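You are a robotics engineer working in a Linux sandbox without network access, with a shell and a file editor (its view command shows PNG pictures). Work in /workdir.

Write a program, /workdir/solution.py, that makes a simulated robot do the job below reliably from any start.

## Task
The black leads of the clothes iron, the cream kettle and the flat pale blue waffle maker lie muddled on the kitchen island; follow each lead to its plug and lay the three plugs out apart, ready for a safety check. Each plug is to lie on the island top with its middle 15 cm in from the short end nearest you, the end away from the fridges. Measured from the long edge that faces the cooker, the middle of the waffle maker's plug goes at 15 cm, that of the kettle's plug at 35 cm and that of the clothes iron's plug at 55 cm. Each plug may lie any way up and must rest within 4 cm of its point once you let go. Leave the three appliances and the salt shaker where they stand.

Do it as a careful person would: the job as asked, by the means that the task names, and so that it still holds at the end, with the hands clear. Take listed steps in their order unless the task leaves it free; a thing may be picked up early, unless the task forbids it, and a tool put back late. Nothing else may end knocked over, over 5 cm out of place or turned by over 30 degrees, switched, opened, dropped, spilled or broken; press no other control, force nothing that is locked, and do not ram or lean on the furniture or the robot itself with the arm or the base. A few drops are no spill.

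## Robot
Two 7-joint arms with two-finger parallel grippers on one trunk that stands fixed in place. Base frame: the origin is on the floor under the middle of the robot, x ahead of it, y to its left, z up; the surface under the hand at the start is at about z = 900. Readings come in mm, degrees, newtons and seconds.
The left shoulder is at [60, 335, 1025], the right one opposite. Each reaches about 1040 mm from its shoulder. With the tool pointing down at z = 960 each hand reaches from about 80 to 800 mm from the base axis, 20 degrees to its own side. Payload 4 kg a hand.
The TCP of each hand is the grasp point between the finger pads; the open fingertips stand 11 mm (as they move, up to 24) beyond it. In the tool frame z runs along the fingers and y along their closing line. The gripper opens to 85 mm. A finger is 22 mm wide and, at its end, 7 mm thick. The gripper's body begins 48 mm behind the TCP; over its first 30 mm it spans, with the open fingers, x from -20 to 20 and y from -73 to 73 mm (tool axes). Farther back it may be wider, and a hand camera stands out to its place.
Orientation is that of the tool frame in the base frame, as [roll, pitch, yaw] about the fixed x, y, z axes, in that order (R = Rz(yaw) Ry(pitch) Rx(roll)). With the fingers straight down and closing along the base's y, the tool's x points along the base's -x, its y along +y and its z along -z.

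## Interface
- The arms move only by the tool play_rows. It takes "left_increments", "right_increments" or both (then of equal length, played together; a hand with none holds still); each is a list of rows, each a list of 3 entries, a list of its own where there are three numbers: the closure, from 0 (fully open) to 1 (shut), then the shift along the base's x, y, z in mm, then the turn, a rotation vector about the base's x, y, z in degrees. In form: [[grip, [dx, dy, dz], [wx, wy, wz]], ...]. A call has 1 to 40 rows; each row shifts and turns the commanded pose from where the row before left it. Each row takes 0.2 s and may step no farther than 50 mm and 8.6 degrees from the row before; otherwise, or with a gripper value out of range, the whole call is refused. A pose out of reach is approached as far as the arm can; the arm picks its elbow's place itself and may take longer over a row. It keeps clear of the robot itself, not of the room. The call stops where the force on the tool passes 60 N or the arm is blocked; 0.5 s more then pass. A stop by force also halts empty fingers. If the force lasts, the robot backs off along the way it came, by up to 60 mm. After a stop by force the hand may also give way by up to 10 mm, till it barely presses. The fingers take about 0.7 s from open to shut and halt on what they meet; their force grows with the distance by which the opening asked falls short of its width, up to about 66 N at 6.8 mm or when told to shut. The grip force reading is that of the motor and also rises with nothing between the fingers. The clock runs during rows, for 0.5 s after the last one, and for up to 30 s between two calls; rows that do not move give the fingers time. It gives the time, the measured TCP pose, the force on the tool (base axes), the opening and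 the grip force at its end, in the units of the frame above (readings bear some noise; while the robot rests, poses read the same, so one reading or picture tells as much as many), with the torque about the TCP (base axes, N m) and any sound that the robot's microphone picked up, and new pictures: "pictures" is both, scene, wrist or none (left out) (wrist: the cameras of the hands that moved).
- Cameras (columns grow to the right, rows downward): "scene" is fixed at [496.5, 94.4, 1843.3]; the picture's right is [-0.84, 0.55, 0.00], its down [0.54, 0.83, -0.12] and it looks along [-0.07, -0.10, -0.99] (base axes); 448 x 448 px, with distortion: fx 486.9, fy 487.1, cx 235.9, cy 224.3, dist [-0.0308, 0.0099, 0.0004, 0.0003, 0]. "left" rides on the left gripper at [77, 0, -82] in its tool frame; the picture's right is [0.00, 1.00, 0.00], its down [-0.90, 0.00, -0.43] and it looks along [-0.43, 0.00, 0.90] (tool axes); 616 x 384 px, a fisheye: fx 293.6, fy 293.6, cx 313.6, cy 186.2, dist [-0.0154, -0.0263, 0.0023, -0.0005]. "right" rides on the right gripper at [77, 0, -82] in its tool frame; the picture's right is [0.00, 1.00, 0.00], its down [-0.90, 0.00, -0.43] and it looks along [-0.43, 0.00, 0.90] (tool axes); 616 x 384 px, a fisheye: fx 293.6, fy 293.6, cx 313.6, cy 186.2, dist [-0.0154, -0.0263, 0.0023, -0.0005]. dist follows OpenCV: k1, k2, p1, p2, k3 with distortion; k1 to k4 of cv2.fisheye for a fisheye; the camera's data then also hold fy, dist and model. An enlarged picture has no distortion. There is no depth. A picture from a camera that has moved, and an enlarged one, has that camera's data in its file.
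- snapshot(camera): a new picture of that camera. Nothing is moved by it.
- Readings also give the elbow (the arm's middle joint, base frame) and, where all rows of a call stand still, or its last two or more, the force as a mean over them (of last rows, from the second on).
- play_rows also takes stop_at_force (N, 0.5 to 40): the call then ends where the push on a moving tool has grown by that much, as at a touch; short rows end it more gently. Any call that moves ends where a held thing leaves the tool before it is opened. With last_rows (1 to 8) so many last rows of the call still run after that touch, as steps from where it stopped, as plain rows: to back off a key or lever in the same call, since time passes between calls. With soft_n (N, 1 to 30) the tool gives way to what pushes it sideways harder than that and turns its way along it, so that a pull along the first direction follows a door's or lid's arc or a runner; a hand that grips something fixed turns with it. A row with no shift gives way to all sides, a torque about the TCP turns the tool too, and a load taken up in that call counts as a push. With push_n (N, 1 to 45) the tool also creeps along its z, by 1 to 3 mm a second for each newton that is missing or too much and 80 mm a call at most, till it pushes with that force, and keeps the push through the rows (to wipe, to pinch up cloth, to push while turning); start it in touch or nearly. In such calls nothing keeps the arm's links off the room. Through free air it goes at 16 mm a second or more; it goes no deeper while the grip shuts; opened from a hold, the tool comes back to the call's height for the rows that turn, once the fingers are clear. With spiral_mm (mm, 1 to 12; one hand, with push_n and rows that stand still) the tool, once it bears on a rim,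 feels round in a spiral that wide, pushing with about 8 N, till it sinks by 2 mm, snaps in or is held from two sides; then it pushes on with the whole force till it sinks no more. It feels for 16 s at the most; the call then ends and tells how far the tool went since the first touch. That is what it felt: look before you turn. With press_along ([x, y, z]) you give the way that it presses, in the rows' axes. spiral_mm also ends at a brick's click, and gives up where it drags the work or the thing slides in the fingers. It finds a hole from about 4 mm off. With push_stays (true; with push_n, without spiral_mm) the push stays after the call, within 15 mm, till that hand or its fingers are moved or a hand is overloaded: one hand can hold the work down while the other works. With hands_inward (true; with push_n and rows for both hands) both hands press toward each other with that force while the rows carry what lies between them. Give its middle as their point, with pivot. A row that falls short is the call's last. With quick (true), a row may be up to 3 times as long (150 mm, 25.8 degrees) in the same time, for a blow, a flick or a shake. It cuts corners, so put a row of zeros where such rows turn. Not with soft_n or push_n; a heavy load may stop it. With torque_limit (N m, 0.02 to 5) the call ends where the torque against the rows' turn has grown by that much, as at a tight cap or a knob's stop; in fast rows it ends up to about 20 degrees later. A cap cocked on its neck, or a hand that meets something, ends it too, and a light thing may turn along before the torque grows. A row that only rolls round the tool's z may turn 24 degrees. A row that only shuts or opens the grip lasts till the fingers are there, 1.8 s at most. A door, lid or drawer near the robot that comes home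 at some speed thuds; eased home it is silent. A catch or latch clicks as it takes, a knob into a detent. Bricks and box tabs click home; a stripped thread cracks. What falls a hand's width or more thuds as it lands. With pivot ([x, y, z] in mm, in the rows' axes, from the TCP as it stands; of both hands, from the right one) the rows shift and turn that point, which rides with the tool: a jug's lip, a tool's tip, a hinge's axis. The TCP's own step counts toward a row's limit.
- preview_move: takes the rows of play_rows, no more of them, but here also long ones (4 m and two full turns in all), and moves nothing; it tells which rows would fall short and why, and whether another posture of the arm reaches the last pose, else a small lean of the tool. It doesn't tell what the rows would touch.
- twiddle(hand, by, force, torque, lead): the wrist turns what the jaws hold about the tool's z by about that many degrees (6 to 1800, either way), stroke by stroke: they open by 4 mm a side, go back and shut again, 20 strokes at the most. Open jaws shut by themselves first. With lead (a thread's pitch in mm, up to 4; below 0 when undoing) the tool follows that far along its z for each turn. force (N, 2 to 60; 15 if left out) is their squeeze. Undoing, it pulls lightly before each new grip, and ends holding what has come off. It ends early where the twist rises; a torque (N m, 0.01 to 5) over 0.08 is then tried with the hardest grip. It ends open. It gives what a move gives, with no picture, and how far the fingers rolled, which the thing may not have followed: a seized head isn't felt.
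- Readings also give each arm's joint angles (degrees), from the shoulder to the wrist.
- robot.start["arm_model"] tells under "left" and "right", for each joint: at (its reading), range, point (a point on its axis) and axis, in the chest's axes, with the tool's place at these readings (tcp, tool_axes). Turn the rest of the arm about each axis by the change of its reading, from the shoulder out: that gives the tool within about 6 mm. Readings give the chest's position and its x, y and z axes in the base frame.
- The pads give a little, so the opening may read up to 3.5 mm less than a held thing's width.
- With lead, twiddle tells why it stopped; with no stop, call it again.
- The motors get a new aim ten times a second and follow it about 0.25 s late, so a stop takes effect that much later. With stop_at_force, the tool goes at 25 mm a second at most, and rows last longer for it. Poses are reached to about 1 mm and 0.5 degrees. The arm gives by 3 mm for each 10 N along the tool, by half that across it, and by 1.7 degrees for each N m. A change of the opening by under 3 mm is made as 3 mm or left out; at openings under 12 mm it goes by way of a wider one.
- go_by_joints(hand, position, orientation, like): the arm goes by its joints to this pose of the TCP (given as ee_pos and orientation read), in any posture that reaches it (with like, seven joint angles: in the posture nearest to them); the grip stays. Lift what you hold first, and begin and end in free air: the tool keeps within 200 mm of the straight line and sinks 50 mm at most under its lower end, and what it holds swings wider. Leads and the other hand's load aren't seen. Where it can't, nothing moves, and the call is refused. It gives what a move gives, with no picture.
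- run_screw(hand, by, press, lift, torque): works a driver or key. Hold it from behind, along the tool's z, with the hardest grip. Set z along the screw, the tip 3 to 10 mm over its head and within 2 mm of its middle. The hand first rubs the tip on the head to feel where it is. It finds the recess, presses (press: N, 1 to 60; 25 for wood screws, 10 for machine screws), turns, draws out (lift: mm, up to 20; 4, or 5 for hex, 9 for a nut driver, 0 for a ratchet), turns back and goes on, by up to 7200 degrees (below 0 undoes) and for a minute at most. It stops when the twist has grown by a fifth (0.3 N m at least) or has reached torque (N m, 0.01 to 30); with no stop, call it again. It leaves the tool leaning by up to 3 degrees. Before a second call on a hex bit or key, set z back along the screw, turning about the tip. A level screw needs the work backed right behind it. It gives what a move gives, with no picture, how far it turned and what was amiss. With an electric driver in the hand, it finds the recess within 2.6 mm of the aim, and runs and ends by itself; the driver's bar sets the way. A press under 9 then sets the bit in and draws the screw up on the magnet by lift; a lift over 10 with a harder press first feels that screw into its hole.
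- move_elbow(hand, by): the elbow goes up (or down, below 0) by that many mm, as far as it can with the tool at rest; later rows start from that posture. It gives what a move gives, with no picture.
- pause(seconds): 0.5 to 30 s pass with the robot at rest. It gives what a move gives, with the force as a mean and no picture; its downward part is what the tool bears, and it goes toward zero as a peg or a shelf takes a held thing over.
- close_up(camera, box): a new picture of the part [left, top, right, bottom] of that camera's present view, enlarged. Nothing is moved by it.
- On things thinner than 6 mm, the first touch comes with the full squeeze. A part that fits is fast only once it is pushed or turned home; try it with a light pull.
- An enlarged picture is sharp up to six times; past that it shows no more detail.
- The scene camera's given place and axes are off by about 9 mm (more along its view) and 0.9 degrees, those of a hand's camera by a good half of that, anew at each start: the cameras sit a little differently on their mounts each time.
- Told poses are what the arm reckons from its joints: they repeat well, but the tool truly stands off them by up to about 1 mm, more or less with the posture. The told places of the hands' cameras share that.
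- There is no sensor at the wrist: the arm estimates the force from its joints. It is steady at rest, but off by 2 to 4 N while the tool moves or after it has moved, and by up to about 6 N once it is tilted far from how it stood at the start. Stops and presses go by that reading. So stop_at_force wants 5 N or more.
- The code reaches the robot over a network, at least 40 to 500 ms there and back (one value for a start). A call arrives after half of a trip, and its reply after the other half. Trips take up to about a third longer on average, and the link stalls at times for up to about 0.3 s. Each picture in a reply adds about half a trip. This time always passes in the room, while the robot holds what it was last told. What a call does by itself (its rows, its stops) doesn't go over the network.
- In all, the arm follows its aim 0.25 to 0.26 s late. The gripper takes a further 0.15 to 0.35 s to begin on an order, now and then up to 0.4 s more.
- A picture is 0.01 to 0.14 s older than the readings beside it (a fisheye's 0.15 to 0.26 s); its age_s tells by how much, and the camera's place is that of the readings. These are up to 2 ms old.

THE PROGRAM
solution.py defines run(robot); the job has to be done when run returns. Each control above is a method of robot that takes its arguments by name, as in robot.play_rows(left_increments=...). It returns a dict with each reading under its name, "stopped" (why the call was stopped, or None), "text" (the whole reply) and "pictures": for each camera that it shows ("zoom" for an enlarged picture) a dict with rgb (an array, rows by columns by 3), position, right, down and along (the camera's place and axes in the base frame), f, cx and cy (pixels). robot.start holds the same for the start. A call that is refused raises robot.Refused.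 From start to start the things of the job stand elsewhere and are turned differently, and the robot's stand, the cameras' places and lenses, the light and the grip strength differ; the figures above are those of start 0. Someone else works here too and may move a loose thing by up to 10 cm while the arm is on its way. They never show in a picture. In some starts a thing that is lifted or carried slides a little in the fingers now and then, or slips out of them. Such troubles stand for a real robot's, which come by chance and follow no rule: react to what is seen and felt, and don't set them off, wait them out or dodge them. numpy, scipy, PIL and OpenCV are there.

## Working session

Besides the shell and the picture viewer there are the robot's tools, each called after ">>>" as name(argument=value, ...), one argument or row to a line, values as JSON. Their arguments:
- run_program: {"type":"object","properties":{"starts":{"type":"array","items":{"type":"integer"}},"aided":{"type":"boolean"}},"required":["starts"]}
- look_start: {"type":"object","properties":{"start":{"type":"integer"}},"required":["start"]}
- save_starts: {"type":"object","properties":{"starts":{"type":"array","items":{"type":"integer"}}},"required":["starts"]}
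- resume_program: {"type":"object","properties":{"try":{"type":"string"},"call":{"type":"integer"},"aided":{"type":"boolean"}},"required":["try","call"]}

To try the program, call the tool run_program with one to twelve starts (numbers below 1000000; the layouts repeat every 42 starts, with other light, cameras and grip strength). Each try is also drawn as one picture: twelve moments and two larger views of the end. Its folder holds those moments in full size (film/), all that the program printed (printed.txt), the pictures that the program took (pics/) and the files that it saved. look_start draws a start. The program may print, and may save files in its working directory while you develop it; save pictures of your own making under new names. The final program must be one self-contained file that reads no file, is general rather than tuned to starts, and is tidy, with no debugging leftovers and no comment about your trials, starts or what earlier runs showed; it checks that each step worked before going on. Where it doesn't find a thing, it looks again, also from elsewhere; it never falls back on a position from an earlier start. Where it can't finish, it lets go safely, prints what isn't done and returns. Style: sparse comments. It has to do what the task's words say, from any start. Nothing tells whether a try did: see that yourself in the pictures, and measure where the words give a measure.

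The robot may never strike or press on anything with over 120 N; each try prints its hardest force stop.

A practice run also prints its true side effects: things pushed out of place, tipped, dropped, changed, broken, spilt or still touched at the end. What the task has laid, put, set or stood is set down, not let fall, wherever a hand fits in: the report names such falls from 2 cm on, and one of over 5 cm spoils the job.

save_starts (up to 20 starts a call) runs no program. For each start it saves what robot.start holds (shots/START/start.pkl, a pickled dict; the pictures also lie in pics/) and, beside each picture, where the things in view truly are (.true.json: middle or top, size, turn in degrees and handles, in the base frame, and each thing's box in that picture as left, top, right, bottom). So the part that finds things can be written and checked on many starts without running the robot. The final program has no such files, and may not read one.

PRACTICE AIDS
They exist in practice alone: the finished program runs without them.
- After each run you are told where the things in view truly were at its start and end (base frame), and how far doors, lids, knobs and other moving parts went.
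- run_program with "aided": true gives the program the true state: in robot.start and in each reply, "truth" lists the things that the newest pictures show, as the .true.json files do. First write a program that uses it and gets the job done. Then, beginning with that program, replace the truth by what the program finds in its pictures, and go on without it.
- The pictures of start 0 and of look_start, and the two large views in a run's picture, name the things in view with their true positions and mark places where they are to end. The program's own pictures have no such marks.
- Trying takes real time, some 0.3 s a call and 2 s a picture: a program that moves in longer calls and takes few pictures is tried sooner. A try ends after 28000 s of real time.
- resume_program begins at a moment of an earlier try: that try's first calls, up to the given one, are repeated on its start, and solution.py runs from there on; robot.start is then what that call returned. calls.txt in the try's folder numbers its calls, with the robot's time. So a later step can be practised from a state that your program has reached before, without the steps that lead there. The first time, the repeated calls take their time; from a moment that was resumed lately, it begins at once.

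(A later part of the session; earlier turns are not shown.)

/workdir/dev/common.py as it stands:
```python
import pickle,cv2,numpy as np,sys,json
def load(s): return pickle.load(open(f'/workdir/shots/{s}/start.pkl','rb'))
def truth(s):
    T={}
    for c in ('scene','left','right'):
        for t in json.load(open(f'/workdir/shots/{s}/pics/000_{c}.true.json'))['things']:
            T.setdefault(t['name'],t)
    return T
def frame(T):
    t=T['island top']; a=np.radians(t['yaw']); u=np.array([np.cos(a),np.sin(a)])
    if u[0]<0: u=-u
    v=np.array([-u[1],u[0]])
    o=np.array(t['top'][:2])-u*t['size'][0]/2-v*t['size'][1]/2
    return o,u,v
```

```bash
cd /workdir/dev; cat > list.py <<'E'
from common import *
names=set()
for s in range(29,42):
    T=truth(s); names|=set(T)
    if 'island top' not in T: print(s,list(T)); continue
    o,u,v=frame(T); t=T['island top']
    f=lambda n:(lambda p:'(%4d,%4d)'%((p-o)@u,(p-o)@v))(np.array(T[n]['centre'][:2])) if n in T else '     -     '
    g=lambda n: f(n)+' z%d t%2d'%(T[n]['centre'][2],T[n]['tilt']) if n in T else '-'
    print(s,o.round(),t['yaw'],'W',g('waffle iron plug'),'K',g('kettle base plug'),'I',g('iron plug'),'|',f('waffle iron'),f('kettle base'),f('iron'),f('salt shaker'))
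print(names)
for s in (5,20,33):
  for t in truth(s).values(): print(s,t)
E
python3 list.py
```

```text
29 [328. -95.] -45.0 W ( 263, 276) z921 t 5 K ( 214, 338) z921 t 9 I ( 270, 479) z921 t 3 | ( 488,  95)      -           -           -     
30 ['waffle iron plug', 'kettle base plug', 'iron plug', 'waffle iron cord', 'kettle base cord', 'kettle lid', 'waffle iron lid', 'kettle', 'waffle iron', 'kettle base', 'iron cord']
31 [ 222. -131.] -45.0 W ( 185, 301) z921 t 0 K ( 253, 341) z921 t 0 I ( 215, 443) z921 t 4 | ( 487,  95) ( 399, 315)      -           -     
32 [ 293. -131.] -45.0 W ( 227, 252) z920 t25 K ( 218, 339) z921 t 1 I ( 194, 467) z921 t 7 | ( 486,  95) ( 399, 315)      -           -     
33 [293. -60.] -45.0 W ( 198, 124) z920 t20 K ( 201, 236) z921 t 0 I ( 204, 415) z921 t10 |      -           -           -           -     
34 [ 222. -131.] -45.0 W ( 163, 279) z921 t 1 K ( 243, 417) z921 t 0 I ( 166, 470) z921 t 1 |      -           -           -           -     
35 [293. -60.] -45.0 W ( 214, 210) z921 t13 K ( 211, 383) z921 t 4 I ( 155, 443) z921 t 3 |      -           -           -           -     
36 [ 222. -131.] -45.0 W ( 272, 202) z921 t12 K ( 165, 363) z921 t 1 I ( 176, 463) z921 t 2 | ( 487,  95) ( 399, 315)      -           -     
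37 [ 222. -131.] -45.0 W ( 270, 222) z921 t17 K ( 249, 358) z921 t 4 I ( 250, 457) z921 t14 | ( 487,  95) ( 399, 315)      -           -     
38 [ 293. -131.] -45.0 W ( 288, 158) z921 t 0 K ( 156, 271) z921 t 0 I ( 228, 397) z921 t11 |      -           -           -           -     
39 [ 222. -131.] -45.0 W ( 148, 297) z921 t 1 K ( 185, 362) z921 t 1 I ( 196, 482) z921 t 3 | ( 487,  95) ( 399, 315)      -           -     
40 [293. -60.] -45.0 W ( 151, 289) z921 t 1 K ( 151, 380) z921 t 4 I ( 190, 487) z921 t 3 | ( 487,  94) ( 399, 315)      -           -     
41 [258. -95.] -45.0 W ( 201, 189) z921 t17 K ( 141, 273) z921 t 5 I ( 149, 404) z920 t23 | ( 487,  94) ( 400, 314)      -           -     
{'kettle base cord', 'kettle base plug', 'waffle iron plug', 'waffle iron', 'kettle lid', 'iron plug', 'waffle iron lid', 'kettle base', 'island top', 'kettle', 'waffle iron cord', 'iron cord'}
5 {'name': 'waffle iron plug', 'centre': [642.0, -139.0, 921.0], 'size': [36.0, 40.0, 43.0], 'yaw': 62.0, 'tilt': 4, 'foot_top_z': [899.0, 944.0], 'box': [181, 160, 204, 181]}
5 {'name': 'island top', 'top': [958.0, -258.0, 900.0], 'size': [1220.0, 660.0], 'yaw': -45.0}
5 {'name': 'kettle base plug', 'centre': [625.0, -29.0, 921.0], 'size': [36.0, 40.0, 43.0], 'yaw': -75.0, 'tilt': 2, 'foot_top_z': [899.0, 944.0], 'box': [185, 210, 209, 227]}
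5 {'name': 'iron plug', 'centre': [718.0, 58.0, 921.0], 'size': [36.0, 40.0, 43.0], 'yaw': -105.0, 'tilt': 6, 'foot_top_z': [898.0, 945.0], 'box': [138, 241, 163, 260]}
5 {'name': 'kettle base cord', 'centre': [627.0, -79.0, 911.0], 'corners': [[560.0, -98.0, 909.0], [735.0, -57.0, 912.0], [731.0, -51.0, 910.0], [556.0, -51.0, 934.0]], 'top_z': 935.0, 'box': [149, 183, 231, 218]}
20 {'name': 'waffle iron plug', 'centre': [580.0, -161.0, 921.0], 'size': [36.0, 40.0, 43.0], 'yaw': -49.0, 'tilt': 14, 'foot_top_z': [895.0, 947.0], 'box': [221, 167, 245, 186]}
20 {'name': 'island top', 'top': [923.0, -293.0, 900.0], 'size': [1220.0, 660.0], 'yaw': -45.0}
20 {'name': 'kettle base plug', 'centre': [575.0, 4.0, 921.0], 'size': [36.0, 40.0, 43.0], 'yaw': -8.0, 'tilt': 1, 'foot_top_z': [900.0, 943.0], 'box': [189, 227, 210, 252]}
20 {'name': 'iron plug', 'centre': [733.0, 90.0, 921.0], 'size': [36.0, 40.0, 43.0], 'yaw': -106.0, 'tilt': 5, 'foot_top_z': [898.0, 945.0], 'box': [107, 234, 132, 257]}
33 {'name': 'waffle iron plug', 'centre': [522.0, -112.0, 920.0], 'size': [36.0, 40.0, 43.0], 'yaw': 24.0, 'tilt': 20, 'foot_top_z': [893.0, 947.0], 'box': [269, 160, 287, 183]}
33 {'name': 'island top', 'top': [958.0, -258.0, 900.0], 'size': [1220.0, 660.0], 'yaw': -45.0}
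33 {'name': 'kettle base plug', 'centre': [603.0, -35.0, 921.0], 'size': [36.0, 40.0, 43.0], 'yaw': 16.0, 'tilt': 0, 'foot_top_z': [900.0, 943.0], 'box': [222, 168, 240, 193]}
33 {'name': 'iron plug', 'centre': [732.0, 89.0, 921.0], 'size': [36.0, 40.0, 43.0], 'yaw': 27.0, 'tilt': 10, 'foot_top_z': [896.0, 946.0], 'box': [148, 180, 166, 204]}
33 {'name': 'waffle iron cord', 'centre': [566.0, -172.0, 922.0], 'corners': [[487.0, -225.0, 915.0], [686.0, -205.0, 920.0], [661.0, -145.0, 918.0], [484.0, -185.0, 935.0]], 'top_z': 939.0, 'box': [234, 109, 317, 161]}
33 {'name': 'kettle base cord', 'centre': [669.0, -111.0, 912.0], 'corners': [[635.0, -158.0, 908.0], [694.0, -153.0, 903.0], [726.0, -46.0, 908.0], [611.0, -64.0, 932.0]], 'top_z': 936.0, 'box': [190, 124, 250, 169]}
33 {'name': 'waffle iron lid', 'centre': [699.0, -331.0, 955.0], 'handles': [[728.0, -361.0, 1009.0]], 'moves': 'turns', 'axis': [-0.71, -0.71, 0.0], 'pivot': [642.0, -274.0, 961.0], 'now': -0.0, 'shut_open': [0.0, 100.0], 'box': [220, 23, 317, 95]}
```

>>> look_start(
  start=20,
)

```text
clock: 0.0
left_ee_pos: [350.4, 138.3, 1201.5]
left_orientation: [180.0, 0.1, 179.9]
left_force: [0.0, 0.0, 0.0]
left_ft_torque: [0.0, 0.0, 0.0]
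left_opening: 85.2
left_grip_force: 0.0
left_joint angles: [28.3, 5.7, -5.8, 71.9, 0.6, 102.3, 146.1]
left_elbow: [99.1, 315.0, 1443.9]
right_ee_pos: [319.5, -565.0, 1177.8]
right_orientation: [-180.0, 0.0, 180.0]
right_force: [0.0, 0.0, 0.0]
right_ft_torque: [0.0, 0.0, 0.0]
right_opening: 85.2
right_grip_force: 0.0
right_joint angles: [-25.0, 5.0, 19.8, 77.3, -1.7, 98.0, -135.5]
right_elbow: [93.0, -352.0, 1443.9]
chest position: [0.1, -0.0, 1024.9]
chest axes: [[1.0, 0.0, 0.0], [0.0, 1.0, 0.0], [0.0, 0.0, 1.0]]
pictures: runs/004_start20/pics/000_scene.png, runs/004_start20/pics/000_right.png, runs/004_start20/pics/000_left.png
```

View /workdir/runs/004_start20/pics/000_scene.png

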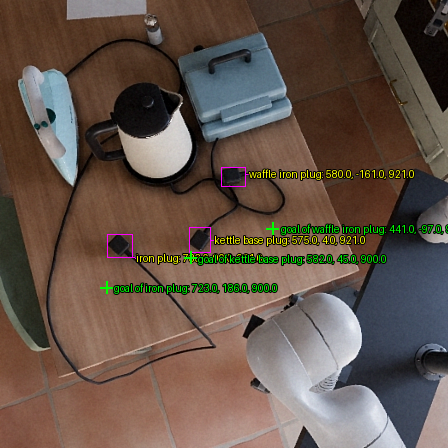

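```bash
cd /workdir/dev; cat > l2.py <<'E'
from common import *
for s in range(42):
    d=load(s); p=d['pictures']['scene']
    print(s,np.round(d['left_ee_pos']),np.round(d['left_orientation'][2]),np.round(d['left_joint angles'][6]),np.round(d['right_ee_pos']),np.round(d['right_orientation'][2]),np.round(d['right_joint angles'][6]),p['position'].round(),round(p['f']), round(d['pictures']['left']['f']),d['pictures']['left']['rgb'].shape,d['pictures']['left']['model'])
E
python3 l2.py; ls /workdir/runs /workdir/runs/*
```

```text
0 [ 425.  176. 1099.] -180.0 149.0 [ 415. -198. 1158.] -180.0 151.0 [ 496.   94. 1843.] 487 294 (384, 616, 3) fisheye
1 [ 338.  164. 1210.] 180.0 150.0 [ 345. -150. 1190.] 180.0 148.0 [ 697.  -20. 1800.] 516 294 (384, 616, 3) fisheye
2 [ 422.  184. 1160.] -180.0 151.0 [ 416. -195. 1133.] 180.0 145.0 [ 637.   12. 1830.] 449 294 (384, 616, 3) fisheye
3 [ 420.  187. 1142.] -180.0 147.0 [ 364.  -93. 1148.] -180.0 142.0 [ 798.  -46. 1782.] 508 294 (384, 616, 3) fisheye
4 [ 399.  229. 1144.] -180.0 154.0 [ 344. -151. 1194.] -180.0 148.0 [ 585.   17. 1864.] 482 294 (384, 616, 3) fisheye
5 [ 421.  182. 1149.] 180.0 150.0 [ 320. -562. 1099.] 180.0 -137.0 [ 529.   89. 1985.] 468 294 (384, 616, 3) fisheye
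6 [ 438.  136. 1120.] 180.0 144.0 [ 425. -174. 1100.] 180.0 146.0 [ 764.   91. 1796.] 434 294 (384, 616, 3) fisheye
7 [ 355.  124. 1154.] -180.0 145.0 [ 409. -211. 1148.] -180.0 150.0 [ 650.  -92. 1830.] 430 294 (384, 616, 3) fisheye
8 [ 435.  147. 1099.] 180.0 144.0 [ 340. -161. 1190.] -180.0 149.0 [ 827.  142. 2143.] 600 294 (384, 616, 3) fisheye
9 [ 332.  176. 1190.] 180.0 151.0 [ 414. -201. 1145.] 180.0 151.0 [ 572.   77. 1830.] 440 294 (384, 616, 3) fisheye
10 [ 429.  166. 1121.] 180.0 148.0 [ 348. -144. 1212.] 180.0 147.0 [ 368.    7. 1847.] 389 294 (384, 616, 3) fisheye
11 [ 340.  160. 1171.] 180.0 148.0 [ 428. -168. 1134.] -180.0 148.0 [ 666.   62. 1877.] 443 294 (384, 616, 3) fisheye
12 [ 449.   99. 1099.] 180.0 142.0 [ 424. -176. 1099.] -180.0 141.0 [ 357.   32. 1838.] 484 294 (384, 616, 3) fisheye
13 [ 354.  128. 1152.] 180.0 143.0 [ 355. -125. 1187.] 180.0 145.0 [ 536.   72. 1833.] 400 294 (384, 616, 3) fisheye
14 [ 419.  190. 1133.] -180.0 151.0 [ 444. -118. 1130.] 180.0 142.0 [ 677.  178. 1818.] 445 294 (384, 616, 3) fisheye
15 [ 336.  169. 1219.] -180.0 150.0 [ 344. -154. 1184.] 180.0 148.0 [ 641.   -8. 1838.] 460 294 (384, 616, 3) fisheye
16 [ 411.  206. 1147.] -180.0 153.0 [ 418. -192. 1135.] 180.0 148.0 [ 198.  -93. 1781.] 416 294 (384, 616, 3) fisheye
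17 [ 433.  154. 1122.] -180.0 146.0 [ 413. -203. 1099.] -180.0 147.0 [ 440.   39. 1853.] 482 294 (384, 616, 3) fisheye
18 [ 339.  164. 1173.] 180.0 149.0 [ 365.  -89. 1150.] -180.0 141.0 [ 699.  -77. 1857.] 562 294 (384, 616, 3) fisheye
19 [ 424.  178. 1099.] 180.0 141.0 [ 444. -118. 1099.] -180.0 142.0 [ 647.  -14. 1820.] 510 294 (384, 616, 3) fisheye
20 [ 350.  138. 1202.] 180.0 146.0 [ 320. -565. 1178.] 180.0 -136.0 [ 412.  166. 1958.] 471 294 (384, 616, 3) fisheye
21 [ 420.  186. 1148.] -180.0 150.0 [ 337. -544. 1164.] 180.0 -141.0 [ 704.  -30. 1971.] 378 294 (384, 616, 3) fisheye
22 [ 365.   88. 1140.] 180.0 141.0 [ 399. -228. 1168.] -180.0 148.0 [ 636.  -75. 1844.] 497 294 (384, 616, 3) fisheye
23 [ 339.  163. 1200.] 180.0 149.0 [ 446. -111. 1130.] -180.0 144.0 [ 661.   22. 1826.] 496 294 (384, 616, 3) fisheye
24 [ 402.  222. 1166.] 180.0 143.0 [ 420. -187. 1145.] -180.0 149.0 [ 686.  135. 1828.] 442 294 (384, 616, 3) fisheye
25 [ 351.  135. 1179.] -180.0 146.0 [ 359. -113. 1167.] 180.0 144.0 [ 540.  250. 1801.] 474 294 (384, 616, 3) fisheye
26 [ 414.  200. 1144.] 180.0 152.0 [ 359. -112. 1180.] 180.0 144.0 [ 368.   25. 1838.] 431 294 (384, 616, 3) fisheye
27 [ 352.  132. 1201.] -180.0 145.0 [ 353. -129. 1188.] 180.0 145.0 [ 621.   17. 1830.] 436 294 (384, 616, 3) fisheye
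28 [ 416.  196. 1099.] 180.0 141.0 [ 424. -179. 1099.] 180.0 142.0 [ 658.  -38. 1818.] 510 294 (384, 616, 3) fisheye
29 [ 355.  124. 1178.] -180.0 144.0 [ 438. -140. 1140.] -180.0 146.0 [ 690.   80. 1874.] 440 294 (384, 616, 3) fisheye
30 [ 335.  173. 1216.] 180.0 150.0 [ 434. -152. 1099.] -180.0 145.0 [ 604.   -5. 1824.] 488 294 (384, 616, 3) fisheye
31 [ 422.  184. 1133.] 180.0 145.0 [ 430. -163. 1099.] -180.0 145.0 [ 578.  173. 1812.] 517 294 (384, 616, 3) fisheye
32 [ 434.  153. 1099.] -180.0 141.0 [ 432. -157. 1099.] -180.0 143.0 [ 752.  138. 1786.] 449 294 (384, 616, 3) fisheye
33 [ 330.  178. 1188.] 180.0 151.0 [ 344. -151. 1161.] 180.0 147.0 [ 467.  128. 1841.] 396 294 (384, 616, 3) fisheye
34 [ 328.  185. 1225.] 180.0 152.0 [ 352. -131. 1182.] -180.0 146.0 [ 535.   98. 1827.] 494 294 (384, 616, 3) fisheye
35 [ 391.  242. 1186.] -180.0 144.0 [ 337. -544. 1170.] 180.0 -138.0 [ 663.  201. 1955.] 373 294 (384, 616, 3) fisheye
36 [ 344.  151. 1168.] 180.0 146.0 [ 422. -182. 1153.] 180.0 148.0 [ 527.  125. 1826.] 439 294 (384, 616, 3) fisheye
37 [ 432.  158. 1146.] -180.0 150.0 [ 427. -171. 1127.] -180.0 146.0 [ 377.   56. 1846.] 443 294 (384, 616, 3) fisheye
38 [ 355.  124. 1201.] 180.0 145.0 [ 299. -586. 1199.] 180.0 -130.0 [  84. -187. 1944.] 585 294 (384, 616, 3) fisheye
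39 [ 431.  162. 1146.] -180.0 147.0 [ 431. -160. 1099.] -180.0 142.0 [ 386.   27. 1842.] 498 294 (384, 616, 3) fisheye
40 [ 409.  212. 1167.] 180.0 152.0 [ 438. -139. 1099.] 180.0 145.0 [ 207.   70. 1821.] 525 294 (384, 616, 3) fisheye
41 [ 336.  171. 1201.] 180.0 150.0 [ 432. -158. 1099.] 180.0 144.0 [ 540.   49. 1837.] 413 294 (384, 616, 3) fisheye
/workdir/runs:
004_start20

/workdir/runs/004_start20:
pics
```

```bash
cd /workdir; cat > solution.py <<'E'
import numpy as np, pickle, time
from scipy.spatial.transform import Rotation as Rot
def pose(r,h): return np.array(r[h+'_ee_pos']),Rot.from_euler('xyz',r[h+'_orientation'],degrees=True)
def rows(p0,R0,p1,R1,g=0):
    w=np.degrees((R1*R0.inv()).as_rotvec()); d=np.array(p1)-p0
    n=int(max(1,np.ceil(np.linalg.norm(d)/45),np.ceil(np.linalg.norm(w)/8)))
    return [[g,(d/n).tolist(),(w/n).tolist()]]*n
def run(robot):
    D=Rot.from_euler('xyz',[180,0,180],degrees=True)
    r=robot.start; out={}
    print(dir(robot))
    for h,p in (('left',[250,480,1250]),('right',[250,-480,1250])):
        rr=rows(*pose(r,h),p,D)
        print(robot.preview_move(**{h+'_increments':rr}))
        r=robot.play_rows(**{h+'_increments':rr},pictures='none'); print(r)
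    s=robot.snapshot(camera='scene'); print({k:v for k,v in s.items() if k!='pictures'})
    out['scene']=s
    for i,b in enumerate(([60,130,260,330],[120,150,200,230],[0,0,448,448],[60,180,260,260])):
        z=robot.close_up(camera='scene',box=b); out['z%d'%i]=z
        print(z['text'],{k:(v.shape if k=='rgb' else v) for k,v in z['pictures']['zoom'].items()})
    rr=rows(*pose(r,'right'),[520,-60,1080],Rot.from_euler('z',-45,degrees=True)*D)
    r=robot.play_rows(right_increments=rr,pictures='both'); print(r['text']); out['h']=r
    for i,b in enumerate(([158,20,458,320],[230,100,380,250])):
        z=robot.close_up(camera='right',box=b); out['hz%d'%i]=z
        print(z['text'],{k:(v.shape if k=='rgb' else v) for k,v in z['pictures']['zoom'].items()})
    rr=rows(*pose(r,'right'),[900,100,950],D)
    print(robot.preview_move(right_increments=rr))
    pickle.dump(out,open('out.pkl','wb'))
E
```

```text
(no output)
```

>>> run_program(
  starts=[0],
  aided=true,
)

```text
start 0: the program ran to its end; ended at 15 s after 13 calls; force stops 0; side effects: none; picture: runs/005_start0/film.png
truly, at the start (base frame, mm): waffle iron plug middle [486.0, -146.0, 922.0], turned 128.0 degrees; island top top [887.0, -329.0, 900.0], turned -45.0 degrees; kettle base plug middle [548.0, -110.0, 921.0], turned -122.0 degrees; iron plug middle [723.0, -23.0, 921.0], turned -48.0 degrees; waffle iron cord middle [599.0, -116.0, 928.0]; kettle base cord middle [561.0, -56.0, 916.0]; kettle lid middle [730.0, -188.0, 1115.0], turned to -0.0 degrees (shut 0.0, open 82.0); waffle iron lid middle [628.0, -402.0, 955.0], turned to -0.0 degrees (shut 0.0, open 100.0); kettle middle [751.0, -169.0, 1014.0], turned 45.0 degrees; iron cord middle [695.0, -82.0, 917.0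]; waffle iron middle [635.0, -408.0, 931.0], turned 45.0 degrees; kettle base middle [728.0, -191.0, 911.0], turned 45.0 degrees
truly, at the end (base frame, mm): waffle iron plug middle [486.0, -146.0, 922.0], turned 128.0 degrees; kettle base plug middle [548.0, -110.0, 921.0], turned -122.0 degrees; iron plug middle [723.0, -23.0, 921.0], turned -48.0 degrees; kettle base cord middle [561.0, -56.0, 916.0]; waffle iron cord middle [599.0, -116.0, 928.0]; iron cord middle [695.0, -82.0, 917.0]; kettle lid middle [730.0, -188.0, 1115.0], turned to -0.0 degrees (shut 0.0, open 82.0); kettle middle [751.0, -169.0, 1014.0], turned 45.0 degrees; kettle base middle [728.0, -191.0, 911.0], turned 45.0 degrees; waffle iron lid middle [628.0, -402.0, 955.0], turned to -0.0 degrees (shut 0.0, open 100.0); waffle iron middle [635.0, -408.0, 931.0], turned 45.0 degrees
truly, parts that move: kettle lid turns from 0 (shut) to 82 (open) degrees: -0 at the start, -0 to -0 on the way, -0 at the end; waffle iron lid turns from 0 (shut) to 100 (open) degrees: -0 at the start, -0 to -0 on the way, -0 at the end
'down': array([ 0.6407, -0.6359,  0.4302]), 'along': array([ 0.3012, -0.3071, -0.9027]), 'f': 1139.0, 'cx': 344.8, 'cy': 356.1, 'age_s': 0.224, 'rgb': (616, 616, 3)}
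{'stopped': None, 'text': 'right hand would fall short: row 4, 5, 6, 7, 8, 9, 10 (row 4: joint 4, 6 at its end (1 is at the shoulder); short by 41.0 mm and 4.0 degrees; no clear posture reaches the last pose from here)', 'right hand would fall short': 'row 4, 5, 6, 7, 8, 9, 10 (row 4: joint 4, 6 at its end (1 is at the shoulder); short by 41.0 mm and 4.0 degrees; no clear posture reaches the last pose from here)', 'truth': [{'name': 'waffle iron plug', 'centre': [486.0, -146.0, 922.0], 'size': [36.0, 40.0, 43.0], 'yaw': 128.0, 'tilt': 1, 'foot_top_z': [900.0, 944.0]}, {'name': 'kettle base plug', 'centre': [548.0, -110.0, 921.0], 'size': [36.0, 40.0, 43.0], 'yaw': -122.0, 'tilt': 7, 'foot_top_z': [897.0, 946.0]}, {'name': 'iron plug', 'centre': [723.0, -23.0, 921.0], 'size': [36.0, 40.0, 43.0], 'yaw': -48.0, 'tilt': 1, 'foot_top_z': [900.0, 943.0]}, {'name': 'kettle base cord', 'centre': [561.0, -56.0, 916.0], 'corners': [[490.0, -50.0, 931.0], [665.0, -127.0, 912.0], [665.0, -127.0, 912.0], [522.0, 0.0, 923.0]], 'top_z': 931.0}, {'name': 'waffle iron cord', 'centre': [599.0, -116.0, 928.0], 'corners': [[615.0, -276.0, 920.0], [649.0, -186.0, 926.0], [590.0, -23.0, 924.0], [510.0, -128.0, 932.0]], 'top_z': 947.0}, {'name': 'iron cord', 'centre': [695.0, -82.0, 917.0], 'corners': [[341.0, 102.0, 866.0], [864.0, -362.0, 906.0], [1066.0, -228.0, 964.0], [514.0, 258.0, 877.0]], 'top_z': 1026.0}, {'name': 'kettle lid', 'centre': [730.0, -188.0, 1115.0], 'handles': [[719.0, -200.0, 1138.0]], 'moves': 'turns', 'axis': [-0.71, 0.71, 0.0], 'pivot': [772.0, -147.0, 1115.0], 'now': -0.0, 'shut_open': [0.0, 82.0]}, {'name': 'kettle', 'centre': [751.0, -169.0, 1014.0], 'size': [219.0, 156.0, 196.0], 'yaw': 45.0, 'tilt': 0, 'foot_top_z': [916.0, 1112.0], 'handles': [[817.0, -103.0, 1029.0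]]}, {'name': 'kettle base', 'centre': [728.0, -191.0, 911.0], 'size': [179.0, 179.0, 23.0], 'yaw': 45.0, 'tilt': 0, 'foot_top_z': [900.0, 923.0]}, {'name': 'waffle iron lid', 'centre': [628.0, -402.0, 955.0], 'handles': [[658.0, -431.0, 1009.0]], 'moves': 'turns', 'axis': [-0.71, -0.71, 0.0], 'pivot': [571.0, -345.0, 961.0], 'now': -0.0, 'shut_open': [0.0, 100.0]}, {'name': 'waffle iron', 'centre': [635.0, -408.0, 931.0], 'size': [220.0, 215.0, 62.0], 'yaw': 45.0, 'tilt': 0, 'foot_top_z': [900.0, 962.0]}], 'pictures': {}}
```

```bash
cd /workdir; ls -R runs/005_start0 | head -60; cat runs/005_start0/calls.txt | cut -c1-200; sed -e "s/'truth': .*//" runs/005_start0/printed.txt | cut -c1-900
```

```text
runs/005_start0:
calls.txt
film
film.png
out.pkl
pics
printed.txt
solution.py

runs/005_start0/film:
00_0s.png
01_0s.png
02_10s.png
03_10s.png
04_10s.png
05_10s.png
06_10s.png
07_14s.png
08_14s.png
09_14s.png
10_15s.png
11_15s.png

runs/005_start0/pics:
000_left.json
000_left.png
000_right.json
000_right.png
000_scene.json
000_scene.png
006_scene.json
006_scene.png
007_zoom.json
007_zoom.png
008_zoom.json
008_zoom.png
009_zoom.json
009_zoom.png
010_zoom.json
010_zoom.png
011_right.json
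011_right.png
011_scene.json
011_scene.png
012_zoom.json
012_zoom.png
013_zoom.json
013_zoom.png
1 0.1 s preview_move
2 4.2 s play_rows
3 4.4 s preview_move
4 10.2 s play_rows
5 10.3 s snapshot
6 10.5 s close_up
7 10.7 s close_up
8 10.9 s close_up
9 11.2 s close_up
10 14.4 s play_rows
11 14.7 s close_up
12 14.9 s close_up
13 15.1 s preview_move
['Refused', '__class__', '__delattr__', '__dict__', '__dir__', '__doc__', '__eq__', '__firstlineno__', '__format__', '__ge__', '__getattr__', '__getattribute__', '__getstate__', '__gt__', '__hash__', '__init__', '__init_subclass__', '__le__', '__lt__', '__module__', '__ne__', '__new__', '__reduce__', '__reduce_ex__', '__repr__', '__setattr__', '__sizeof__', '__static_attributes__', '__str__', '__subclasshook__', '__weakref__', '_answer', '_n', 'start']
{'stopped': None, 'text': 'left hand would fall short: row 9 (row 9: joint 6, 7 at its end (1 is at the shoulder); short by 18.0 mm and 0.0 degrees; another posture of the arm reaches the last pose)', 'left hand would fall short': 'row 9 (row 9: joint 6, 7 at its end (1 is at the shoulder); short by 18.0 mm and 0.0 degrees; another posture of the arm reaches the last pose)', 
{'stopped': None, 'text': "clock: 4.2\nleft_ee_pos: [258.5, 466.7, 1242.4]\nleft_orientation: [-179.8, 0.0, -179.9]\nleft_force: [-2.1, 1.2, 0.1]\nleft_ft_torque: [-0.09, -0.32, -0.13]\nleft_opening: 85.0\nleft_grip_force: 0.0\nleft_joint angles: [62.3, -26.4, 50.1, 78.1, 22.4, 117.6, 175.4]\nleft_elbow: [-17.9, 495.0, 1404.0]\nleft hand out of reach, approached as far as the arm can: row 9 (row 9: joint 6, 7 at its end (1 is at the shoulder); short by 18.0 mm and 0.0 degrees)\nright_ee_pos: [414.7, -197.9, 1158.0]\nright_orientation: [179.9, 0.0, -179.9]\nright_force: [0.2, -0.2, -0.8]\nright_ft_torque: [-0.11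, -0.1, -0.05]\nright_opening: 85.0\nright_grip_force: 0.0\nright_joint angles: [-13.3, 12.9, -44.4, 75.1, 9.0, 95.5, 150.6]\nright_elbow: [145.1, -358.0, 1436.2]\nleft joints allow a turn about the tool's z of: [0.0, -360.0]\nchest position: [-0.1, -0.1, 1024.8]\nchest axes: [[1.0
{'stopped': None, 'text': 'right hand would fall short: row 8 (row 8: joint 6, 7 at its end (1 is at the shoulder); short by 19.0 mm and 0.0 degrees; another posture of the arm reaches the last pose)', 'right hand would fall short': 'row 8 (row 8: joint 6, 7 at its end (1 is at the shoulder); short by 19.0 mm and 0.0 degrees; another posture of the arm reaches the last pose)', 
{'stopped': None, 'text': "clock: 10.2\nleft_ee_pos: [258.6, 466.2, 1242.7]\nleft_orientation: [-179.9, 0.0, -180.0]\nleft_force: [-2.7, 0.7, -0.3]\nleft_ft_torque: [0.13, -0.66, -0.18]\nleft_opening: 85.0\nleft_grip_force: 0.1\nleft_joint angles: [62.3, -26.2, 50.0, 78.1, 22.4, 117.6, 175.4]\nleft_elbow: [-18.0, 494.0, 1404.0]\nright_ee_pos: [259.4, -465.1, 1243.7]\nright_orientation: [179.8, 0.1, -180.0]\nright_force: [0.2, 3.0, 0.4]\nright_ft_torque: [-0.42, 0.01, -0.09]\nright_opening: 85.0\nright_grip_force: 0.1\nright_joint angles: [62.5, -26.1, 50.1, 77.8, 22.3, 117.6, 175.4]\nright_elbow: [-17.0, -494.0, 1405.0]\nright hand out of reach, approached as far as the arm can: row 8 (row 8: joint 6, 7 at its end (1 is at the shoulder); short by 19.0 mm and 0.0 degrees)\nright joints allow a turn about the tool's z of: [360.0, 0.0]\nchest position: [-0.1, -0.1, 1024.8]\nchest axes: [[1.
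{'stopped': None, 'text': 'taken', 'taken': '', 
2.23 times; it has an f, cx and cy of its own {'position': array([ 496.5,   94.4, 1843.3]), 'right': array([-0.8361,  0.5486,  0.    ]), 'down': array([ 0.5445,  0.8298, -0.1221]), 'along': array([-0.067 , -0.1021, -0.9925]), 'f': 1085.0, 'cx': 394.1, 'cy': 211.3, 'age_s': 0.052, 'rgb': (448, 448, 3)}
5.58 times; it has an f, cx and cy of its own {'position': array([ 496.5,   94.4, 1843.3]), 'right': array([-0.8361,  0.5486,  0.    ]), 'down': array([ 0.5445,  0.8298, -0.1221]), 'along': array([-0.067 , -0.1021, -0.9925]), 'f': 2715.5, 'cx': 648.2, 'cy': 415.8, 'age_s': 0.063, 'rgb': (448, 448, 3)}
0.99 times; it has an f, cx and cy of its own {'position': array([ 496.5,   94.4, 1843.3]), 'right': array([-0.8361,  0.5486,  0.    ]), 'down': array([ 0.5445,  0.8298, -0.1221]), 'along': array([-0.067 , -0.1021, -0.9925]), 'f': 481.0, 'cx': 236.1, 'cy': 224.4, 'age_s': 0.063, 'rgb': (448, 448, 3)}
2.23 times; it has an f, cx and cy of its own {'position': array([ 496.5,   94.4, 1843.3]), 'right': array([-0.8361,  0.5486,  0.    ]), 'down': array([ 0.5445,  0.8298, -0.1221]), 'along': array([-0.067 , -0.1021, -0.9925]), 'f': 1086.0, 'cx': 394.1, 'cy': 233.6, 'age_s': 0.084, 'rgb': (448, 448, 3)}
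clock: 14.4
left_ee_pos: [258.5, 466.5, 1242.6]
left_orientation: [-180.0, 0.0, -179.9]
left_force: [-3.8, 0.8, 0.3]
left_ft_torque: [0.01, -0.45, -0.19]
left_opening: 85.0
left_grip_force: 0.0
left_joint angles: [62.3, -26.3, 50.0, 78.1, 22.4, 117.5, 175.4]
left_elbow: [-18.0, 495.1, 1403.7]
right_ee_pos: [519.4, -58.6, 1079.9]
right_orientation: [-179.8, -0.1, 135.2]
right_force: [-0.2, 0.3, 0.1]
right_ft_torque: [-0.06, -0.06, 0.02]
right_opening: 85.0
right_grip_force: 0.1
right_joint angles: [54.3, 36.7, 52.2, 58.5, -28.3, 96.3, 123.5]
right_elbow: [215.0, -126.9, 1359.0]
right joints allow a turn about the tool's z of: [310.0, -60.0]
chest position: [-0.1, -0.1, 1024.8]
chest axes: [[1.0, 0.0001, 0.0], [-0.0001, 1.0, 0.0], [0.0, 0.0, 1.0]]
1.59 times; it has an f, cx and cy of its own {'position': array([ 464.6,   -3.2, 1160.8]), 'right': array([ 0.7063,  0.7079, -0.0051]), 'down': array([ 0.6406, -0.636 ,  0.4301]), 'along': array([ 0.3013, -0.307 , -0.9028]), 'f': 467.3, 'cx': 322.7, 'cy': 349.6, 'age_s': 0.227, 'rgb': (616, 616, 3)}
3.88 times; it has an f, cx and cy of its own {'position': array([ 464.6,   -3.3, 1160.7]), 'right': array([ 0.7062,  0.708 , -0.0052]), 'down': array([ 0.6407, -0.6359,  0.4302]), 'along': array([ 0.3012, -0.3071, -0.9027]), 'f': 1139.0, 'cx': 344.8, 'cy': 356.1, 'age_s': 0.224, 'rgb': (616, 616, 3)}
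{'stopped': None, 'text': 'right hand would fall short: row 4, 5, 6, 7, 8, 9, 10 (row 4: joint 4, 6 at its end (1 is at the shoulder); short by 41.0 mm and 4.0 degrees; no clear posture reaches the last pose from here)', 'right hand would fall short': 'row 4, 5, 6, 7, 8, 9, 10 (row 4: joint 4, 6 at its end (1 is at the shoulder); short by 41.0 mm and 4.0 degrees; no clear posture reaches the last pose from here)', 
```

```bash
cd /workdir/runs/005_start0/pics; python3 -c "
import cv2,numpy as np
r=lambda n:cv2.imread(n)
a=np.hstack([r('006_scene.png'),r('007_zoom.png'),r('008_zoom.png'),r('011_scene.png')])
b=np.hstack([np.vstack([r('011_right.png'),np.zeros((232,616,3),np.uint8)]),r('012_zoom.png'),r('013_zoom.png')])
a=np.hstack([a,np.zeros((448,b.shape[1]-a.shape[1],3),np.uint8)])
cv2.imwrite('/workdir/view/a.png',np.vstack([a,b]))"
```

```text
(no output)
```

View /workdir/view/a.png

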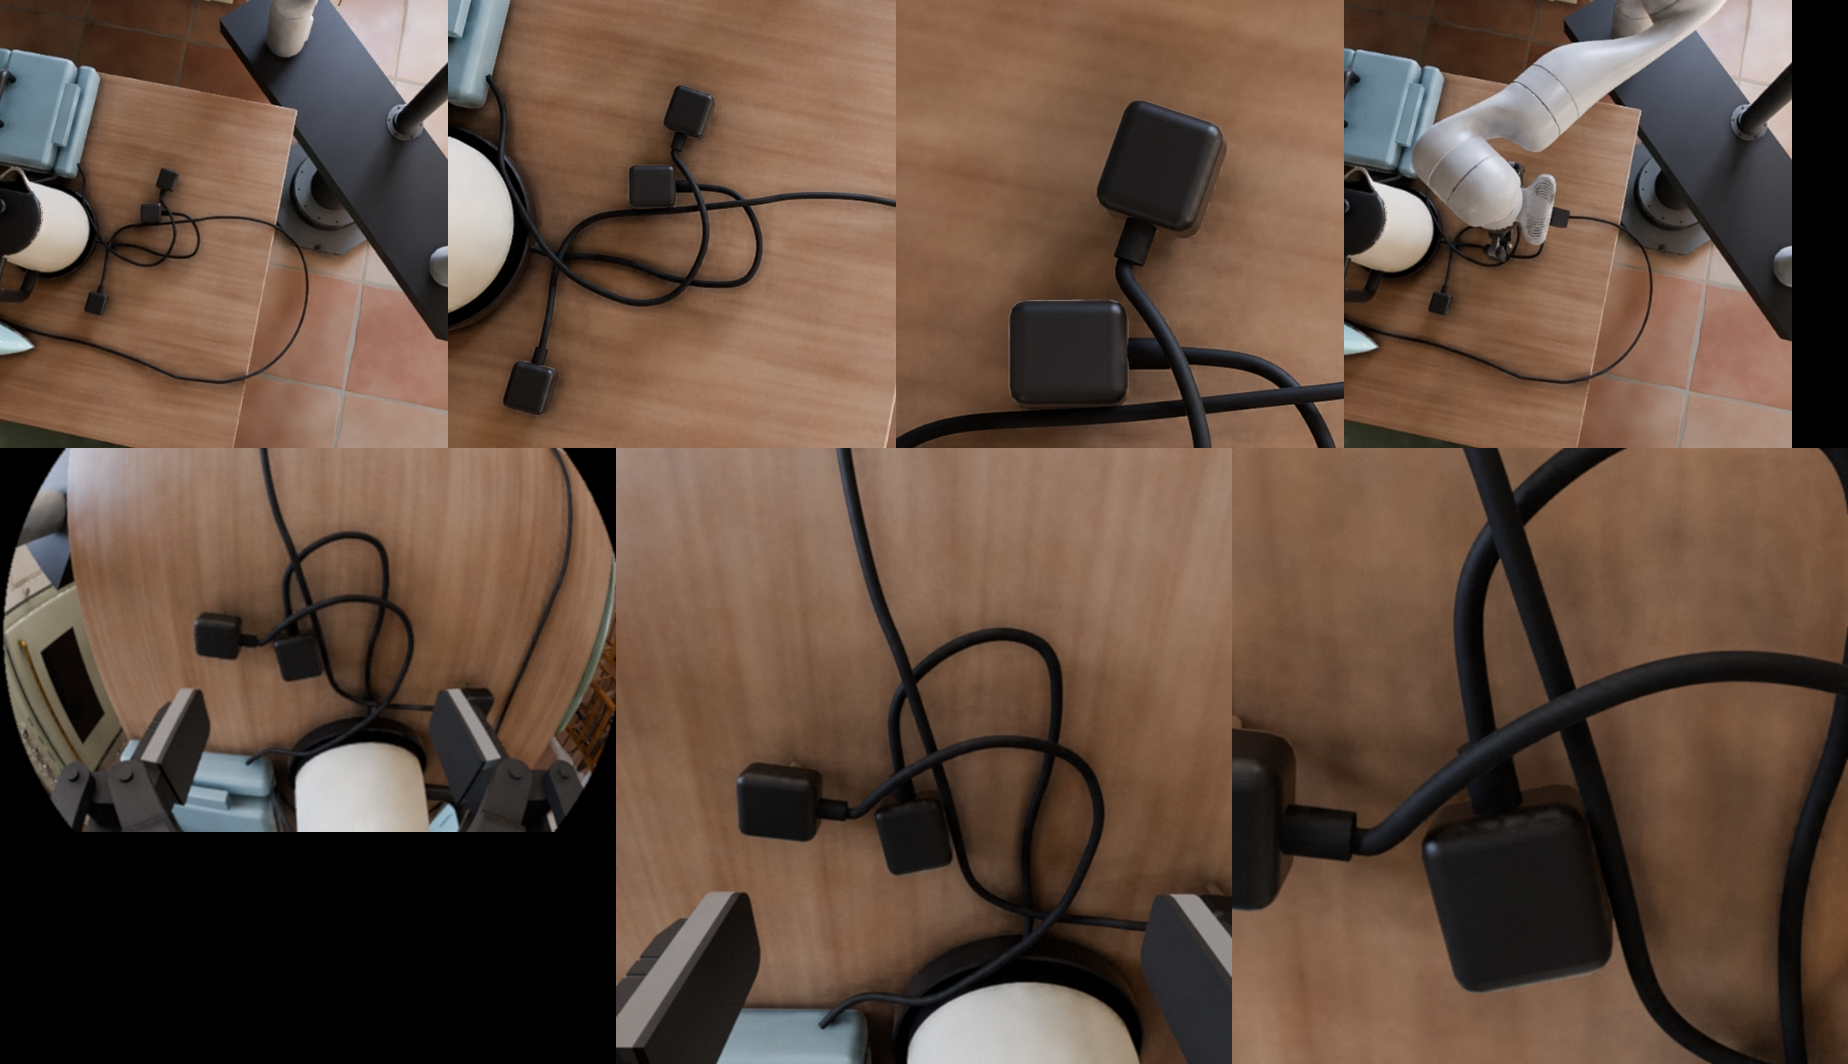

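```bash
cd /workdir; cat > solution.py <<'E'
import numpy as np, pickle, time
from scipy.spatial.transform import Rotation as Rot
def pose(r,h): return np.array(r[h+'_ee_pos']),Rot.from_euler('xyz',r[h+'_orientation'],degrees=True)
def rows(p0,R0,p1,R1,g=0,step=45):
    w=np.degrees((R1*R0.inv()).as_rotvec()); d=np.array(p1)-p0
    n=int(max(1,np.ceil(np.linalg.norm(d)/step),np.ceil(np.linalg.norm(w)/8)))
    return [[g,(d/n).tolist(),(w/n).tolist()]]*n
D=Rot.from_euler('xyz',[180,0,180],degrees=True)
def Z(a): return Rot.from_euler('z',a,degrees=True)
def run(robot):
    S={'r':robot.start}
    def go(h,p,R,g=0,step=45,pictures='none',**k):
        r=robot.play_rows(**{h+'_increments':rows(*pose(S['r'],h),p,R,g,step)},pictures=pictures,**k); S['r']=r
        print(h,np.round(p),'->',r[h+'_ee_pos'],r[h+'_force'],r[h+'_opening'],r[h+'_grip_force'],r[h+'_joint angles'],r['stopped'],r['clock'])
        return r
    def show(r):
        for t in r['truth']:
            if 'plug' in t['name']: print('   ',t['name'],t['centre'],t['yaw'],t['tilt'])
    go('left',[300,400,1200],D)
    r=go('right',[450,-200,975],Z(-45)*Rot.from_euler('y',-35,degrees=True)*Z(45)*Z(-10)*D,pictures='both')
    r=go('right',[420,-110,935],Z(-30)*Rot.from_euler('y',-50,degrees=True)*D,pictures='both')
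    robot.close_up(camera='right',box=[200,100,400,300])
    go('right',[450,-130,1030],Z(-52)*D)
    for name,goal in (('waffle iron plug',[405,-132]),('kettle base plug',[547,9])):
        r=robot.snapshot(camera='scene'); show(r)
        t=[t for t in r['truth'] if t['name']==name]
        if not t: t=[t for t in robot.start['truth'] if t['name']==name]
        t=t[0]
        a=(t['yaw']+90)%180-90
        c=np.array(t['centre'])
        go('right',[c[0],c[1],1010],Z(a)*D,0.25,pictures='both')
        go('right',[c[0],c[1],935],Z(a)*D,0.25,20,pictures='wrist')
        r=go('right',[c[0],c[1],935],Z(a)*D,0.65,20,pictures='wrist'); show(r)
        r=go('right',[c[0],c[1],990],Z(a)*D,0.65,15,pictures='both'); show(r)
        r=go('right',[goal[0],goal[1],990],Z(a)*D,0.65,20,pictures='both'); show(r)
        r=go('right',[goal[0],goal[1],935],Z(a)*D,0.65,10,pictures='both'); show(r)
        r=go('right',[goal[0],goal[1],935],Z(a)*D,0.3,10,pictures='wrist'); show(r)
        r=go('right',[goal[0],goal[1],1040],Z(a)*D,0.3,20,pictures='both'); show(r)
    go('right',[300,-350,1150],D)
    r=robot.snapshot(camera='scene'); show(r)
    robot.close_up(camera='scene',box=[60,110,300,350])
E
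```

```text
(no output)
```

>>> run_program(
  starts=[0],
  aided=true,
)

```text
start 0: the program ran to its end; ended at 43 s after 26 calls; force stops 0; side effects: none; picture: runs/006_start0/film.png
truly, at the start (base frame, mm): waffle iron plug middle [486.0, -146.0, 922.0], turned 128.0 degrees; island top top [887.0, -329.0, 900.0], turned -45.0 degrees; kettle base plug middle [548.0, -110.0, 921.0], turned -122.0 degrees; iron plug middle [723.0, -23.0, 921.0], turned -48.0 degrees; waffle iron cord middle [599.0, -116.0, 928.0]; kettle base cord middle [561.0, -56.0, 916.0]; kettle lid middle [730.0, -188.0, 1115.0], turned to -0.0 degrees (shut 0.0, open 82.0); waffle iron lid middle [628.0, -402.0, 955.0], turned to -0.0 degrees (shut 0.0, open 100.0); kettle middle [751.0, -169.0, 1014.0], turned 45.0 degrees; iron cord middle [695.0, -82.0, 917.0]; waffle iron middle [635.0, -408.0, 931.0], turned 45.0 degrees; kettle base middle [728.0, -191.0, 911.0], turned 45.0 degrees
truly, at the end (base frame, mm): waffle iron plug middle [424.0, 6.0, 921.0], turned 65.0 degrees; island top top [887.0, -329.0, 900.0], turned -45.0 degrees; kettle base plug middle [552.0, -14.0, 921.0], turned -121.0 degrees; iron plug middle [720.0, -1.0, 920.0], turned -84.0 degrees; waffle iron lid middle [628.0, -402.0, 955.0], turned to -0.0 degrees (shut 0.0, open 100.0); waffle iron middle [635.0, -408.0, 931.0], turned 45.0 degrees
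truly, parts that move: kettle lid turns from 0 (shut) to 82 (open) degrees: -0 at the start, -0 to -0 on the way, -0 at the end; waffle iron lid turns from 0 (shut) to 100 (open) degrees: -0 at the start, -0 to -0 on the way, -0 at the end; right stool seat slides from 0 (shut) to 140 (open) mm: 135 at the start, 135 to 135 on the way, 135 at the end
ffle iron plug [402.0, -127.0, 921.0] 103.0 14
    kettle base plug [546.0, -108.0, 920.0] -121.0 26
    iron plug [723.0, -25.0, 921.0] -53.0 1
    waffle iron plug [402.0, -127.0, 921.0] 103.0 14
    kettle base plug [546.0, -108.0, 920.0] -121.0 26
    iron plug [723.0, -25.0, 921.0] -53.0 1
right [ 546. -108. 1010.] -> [545.9, -108.5, 1009.4] [-0.2, 1.0, 0.3] 63.7 0.0 [-7.0, 58.4, -89.9, 67.5, 60.5, 101.4, 175.0] None 28.1
right [ 546. -108.  935.] -> [545.8, -107.6, 934.9] [-0.7, -0.8, 1.0] 63.7 0.2 [-8.7, 63.6, -87.2, 75.5, 63.5, 94.0, 172.2] None 29.6
right [ 546. -108.  935.] -> [546.4, -108.2, 936.6] [-0.1, -0.2, 2.2] 46.5 65.9 [-8.6, 63.5, -87.1, 75.4, 63.6, 94.1, 171.8] None 31.1
    waffle iron plug [402.0, -127.0, 921.0] 103.0 14
    kettle base plug [552.0, -112.0, 918.0] -120.0 40
    iron plug [723.0, -25.0, 921.0] -53.0 1
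right [ 546. -108.  990.] -> [545.2, -107.1, 988.2] [-0.5, 0.8, -3.1] 46.5 65.4 [-7.3, 59.2, -88.1, 69.9, 60.5, 98.8, 174.5] None 32.6
    waffle iron plug [406.0, -126.0, 921.0] 103.0 4
    kettle base plug [551.0, -111.0, 970.0] -120.0 40
    iron plug [723.0, -25.0, 921.0] -53.0 3
right [547   9 990] -> [547.2, 7.9, 989.8] [0.4, -2.0, -0.5] 46.5 65.8 [10.7, 61.2, -82.8, 54.1, 62.8, 101.0, 173.6] None 34.6
    waffle iron plug [431.0, 33.0, 921.0] 55.0 13
    kettle base plug [553.0, 5.0, 972.0] -119.0 40
    iron plug [729.0, -24.0, 921.0] -82.0 2
right [547   9 935] -> [547.8, 7.7, 939.2] [0.7, -3.6, 7.3] 46.5 65.7 [8.3, 65.1, -82.8, 60.3, 64.5, 95.9, 170.6] None 36.6
    waffle iron plug [429.0, 38.0, 920.0] 36.0 60
    kettle base plug [553.0, 5.0, 921.0] -120.0 40
    iron plug [721.0, 1.0, 919.0] -80.0 66
right [547   9 935] -> [546.8, 10.9, 932.1] [1.2, 0.3, 3.7] 59.5 0.3 [9.0, 65.5, -82.1, 60.3, 64.8, 95.7, 170.2] None 38.0
    waffle iron plug [425.0, 38.0, 920.0] 41.0 62
    kettle base plug [550.0, 0.0, 920.0] -120.0 43
    iron plug [721.0, -1.0, 920.0] -85.0 62
right [ 547    9 1040] -> [546.6, 8.7, 1039.8] [2.6, 1.0, -1.7] 59.5 0.0 [14.2, 62.1, -93.8, 45.1, 71.8, 111.9, 175.2] None 40.0
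    waffle iron plug [424.0, 6.0, 921.0] 65.0 15
    kettle base plug [552.0, -14.0, 921.0] -121.0 40
    iron plug [720.0, -1.0, 920.0] -84.0 61
right [ 300 -350 1150] -> [299.8, -350.1, 1149.3] [-0.5, -0.6, 1.1] 85.0 0.0 [-70.3, 41.8, -130.6, 95.3, 32.8, 110.8, 124.8] None 42.8
    waffle iron plug [424.0, 6.0, 921.0] 65.0 15
    kettle base plug [552.0, -14.0, 921.0] -121.0 40
    iron plug [720.0, -1.0, 920.0] -84.0 61
```

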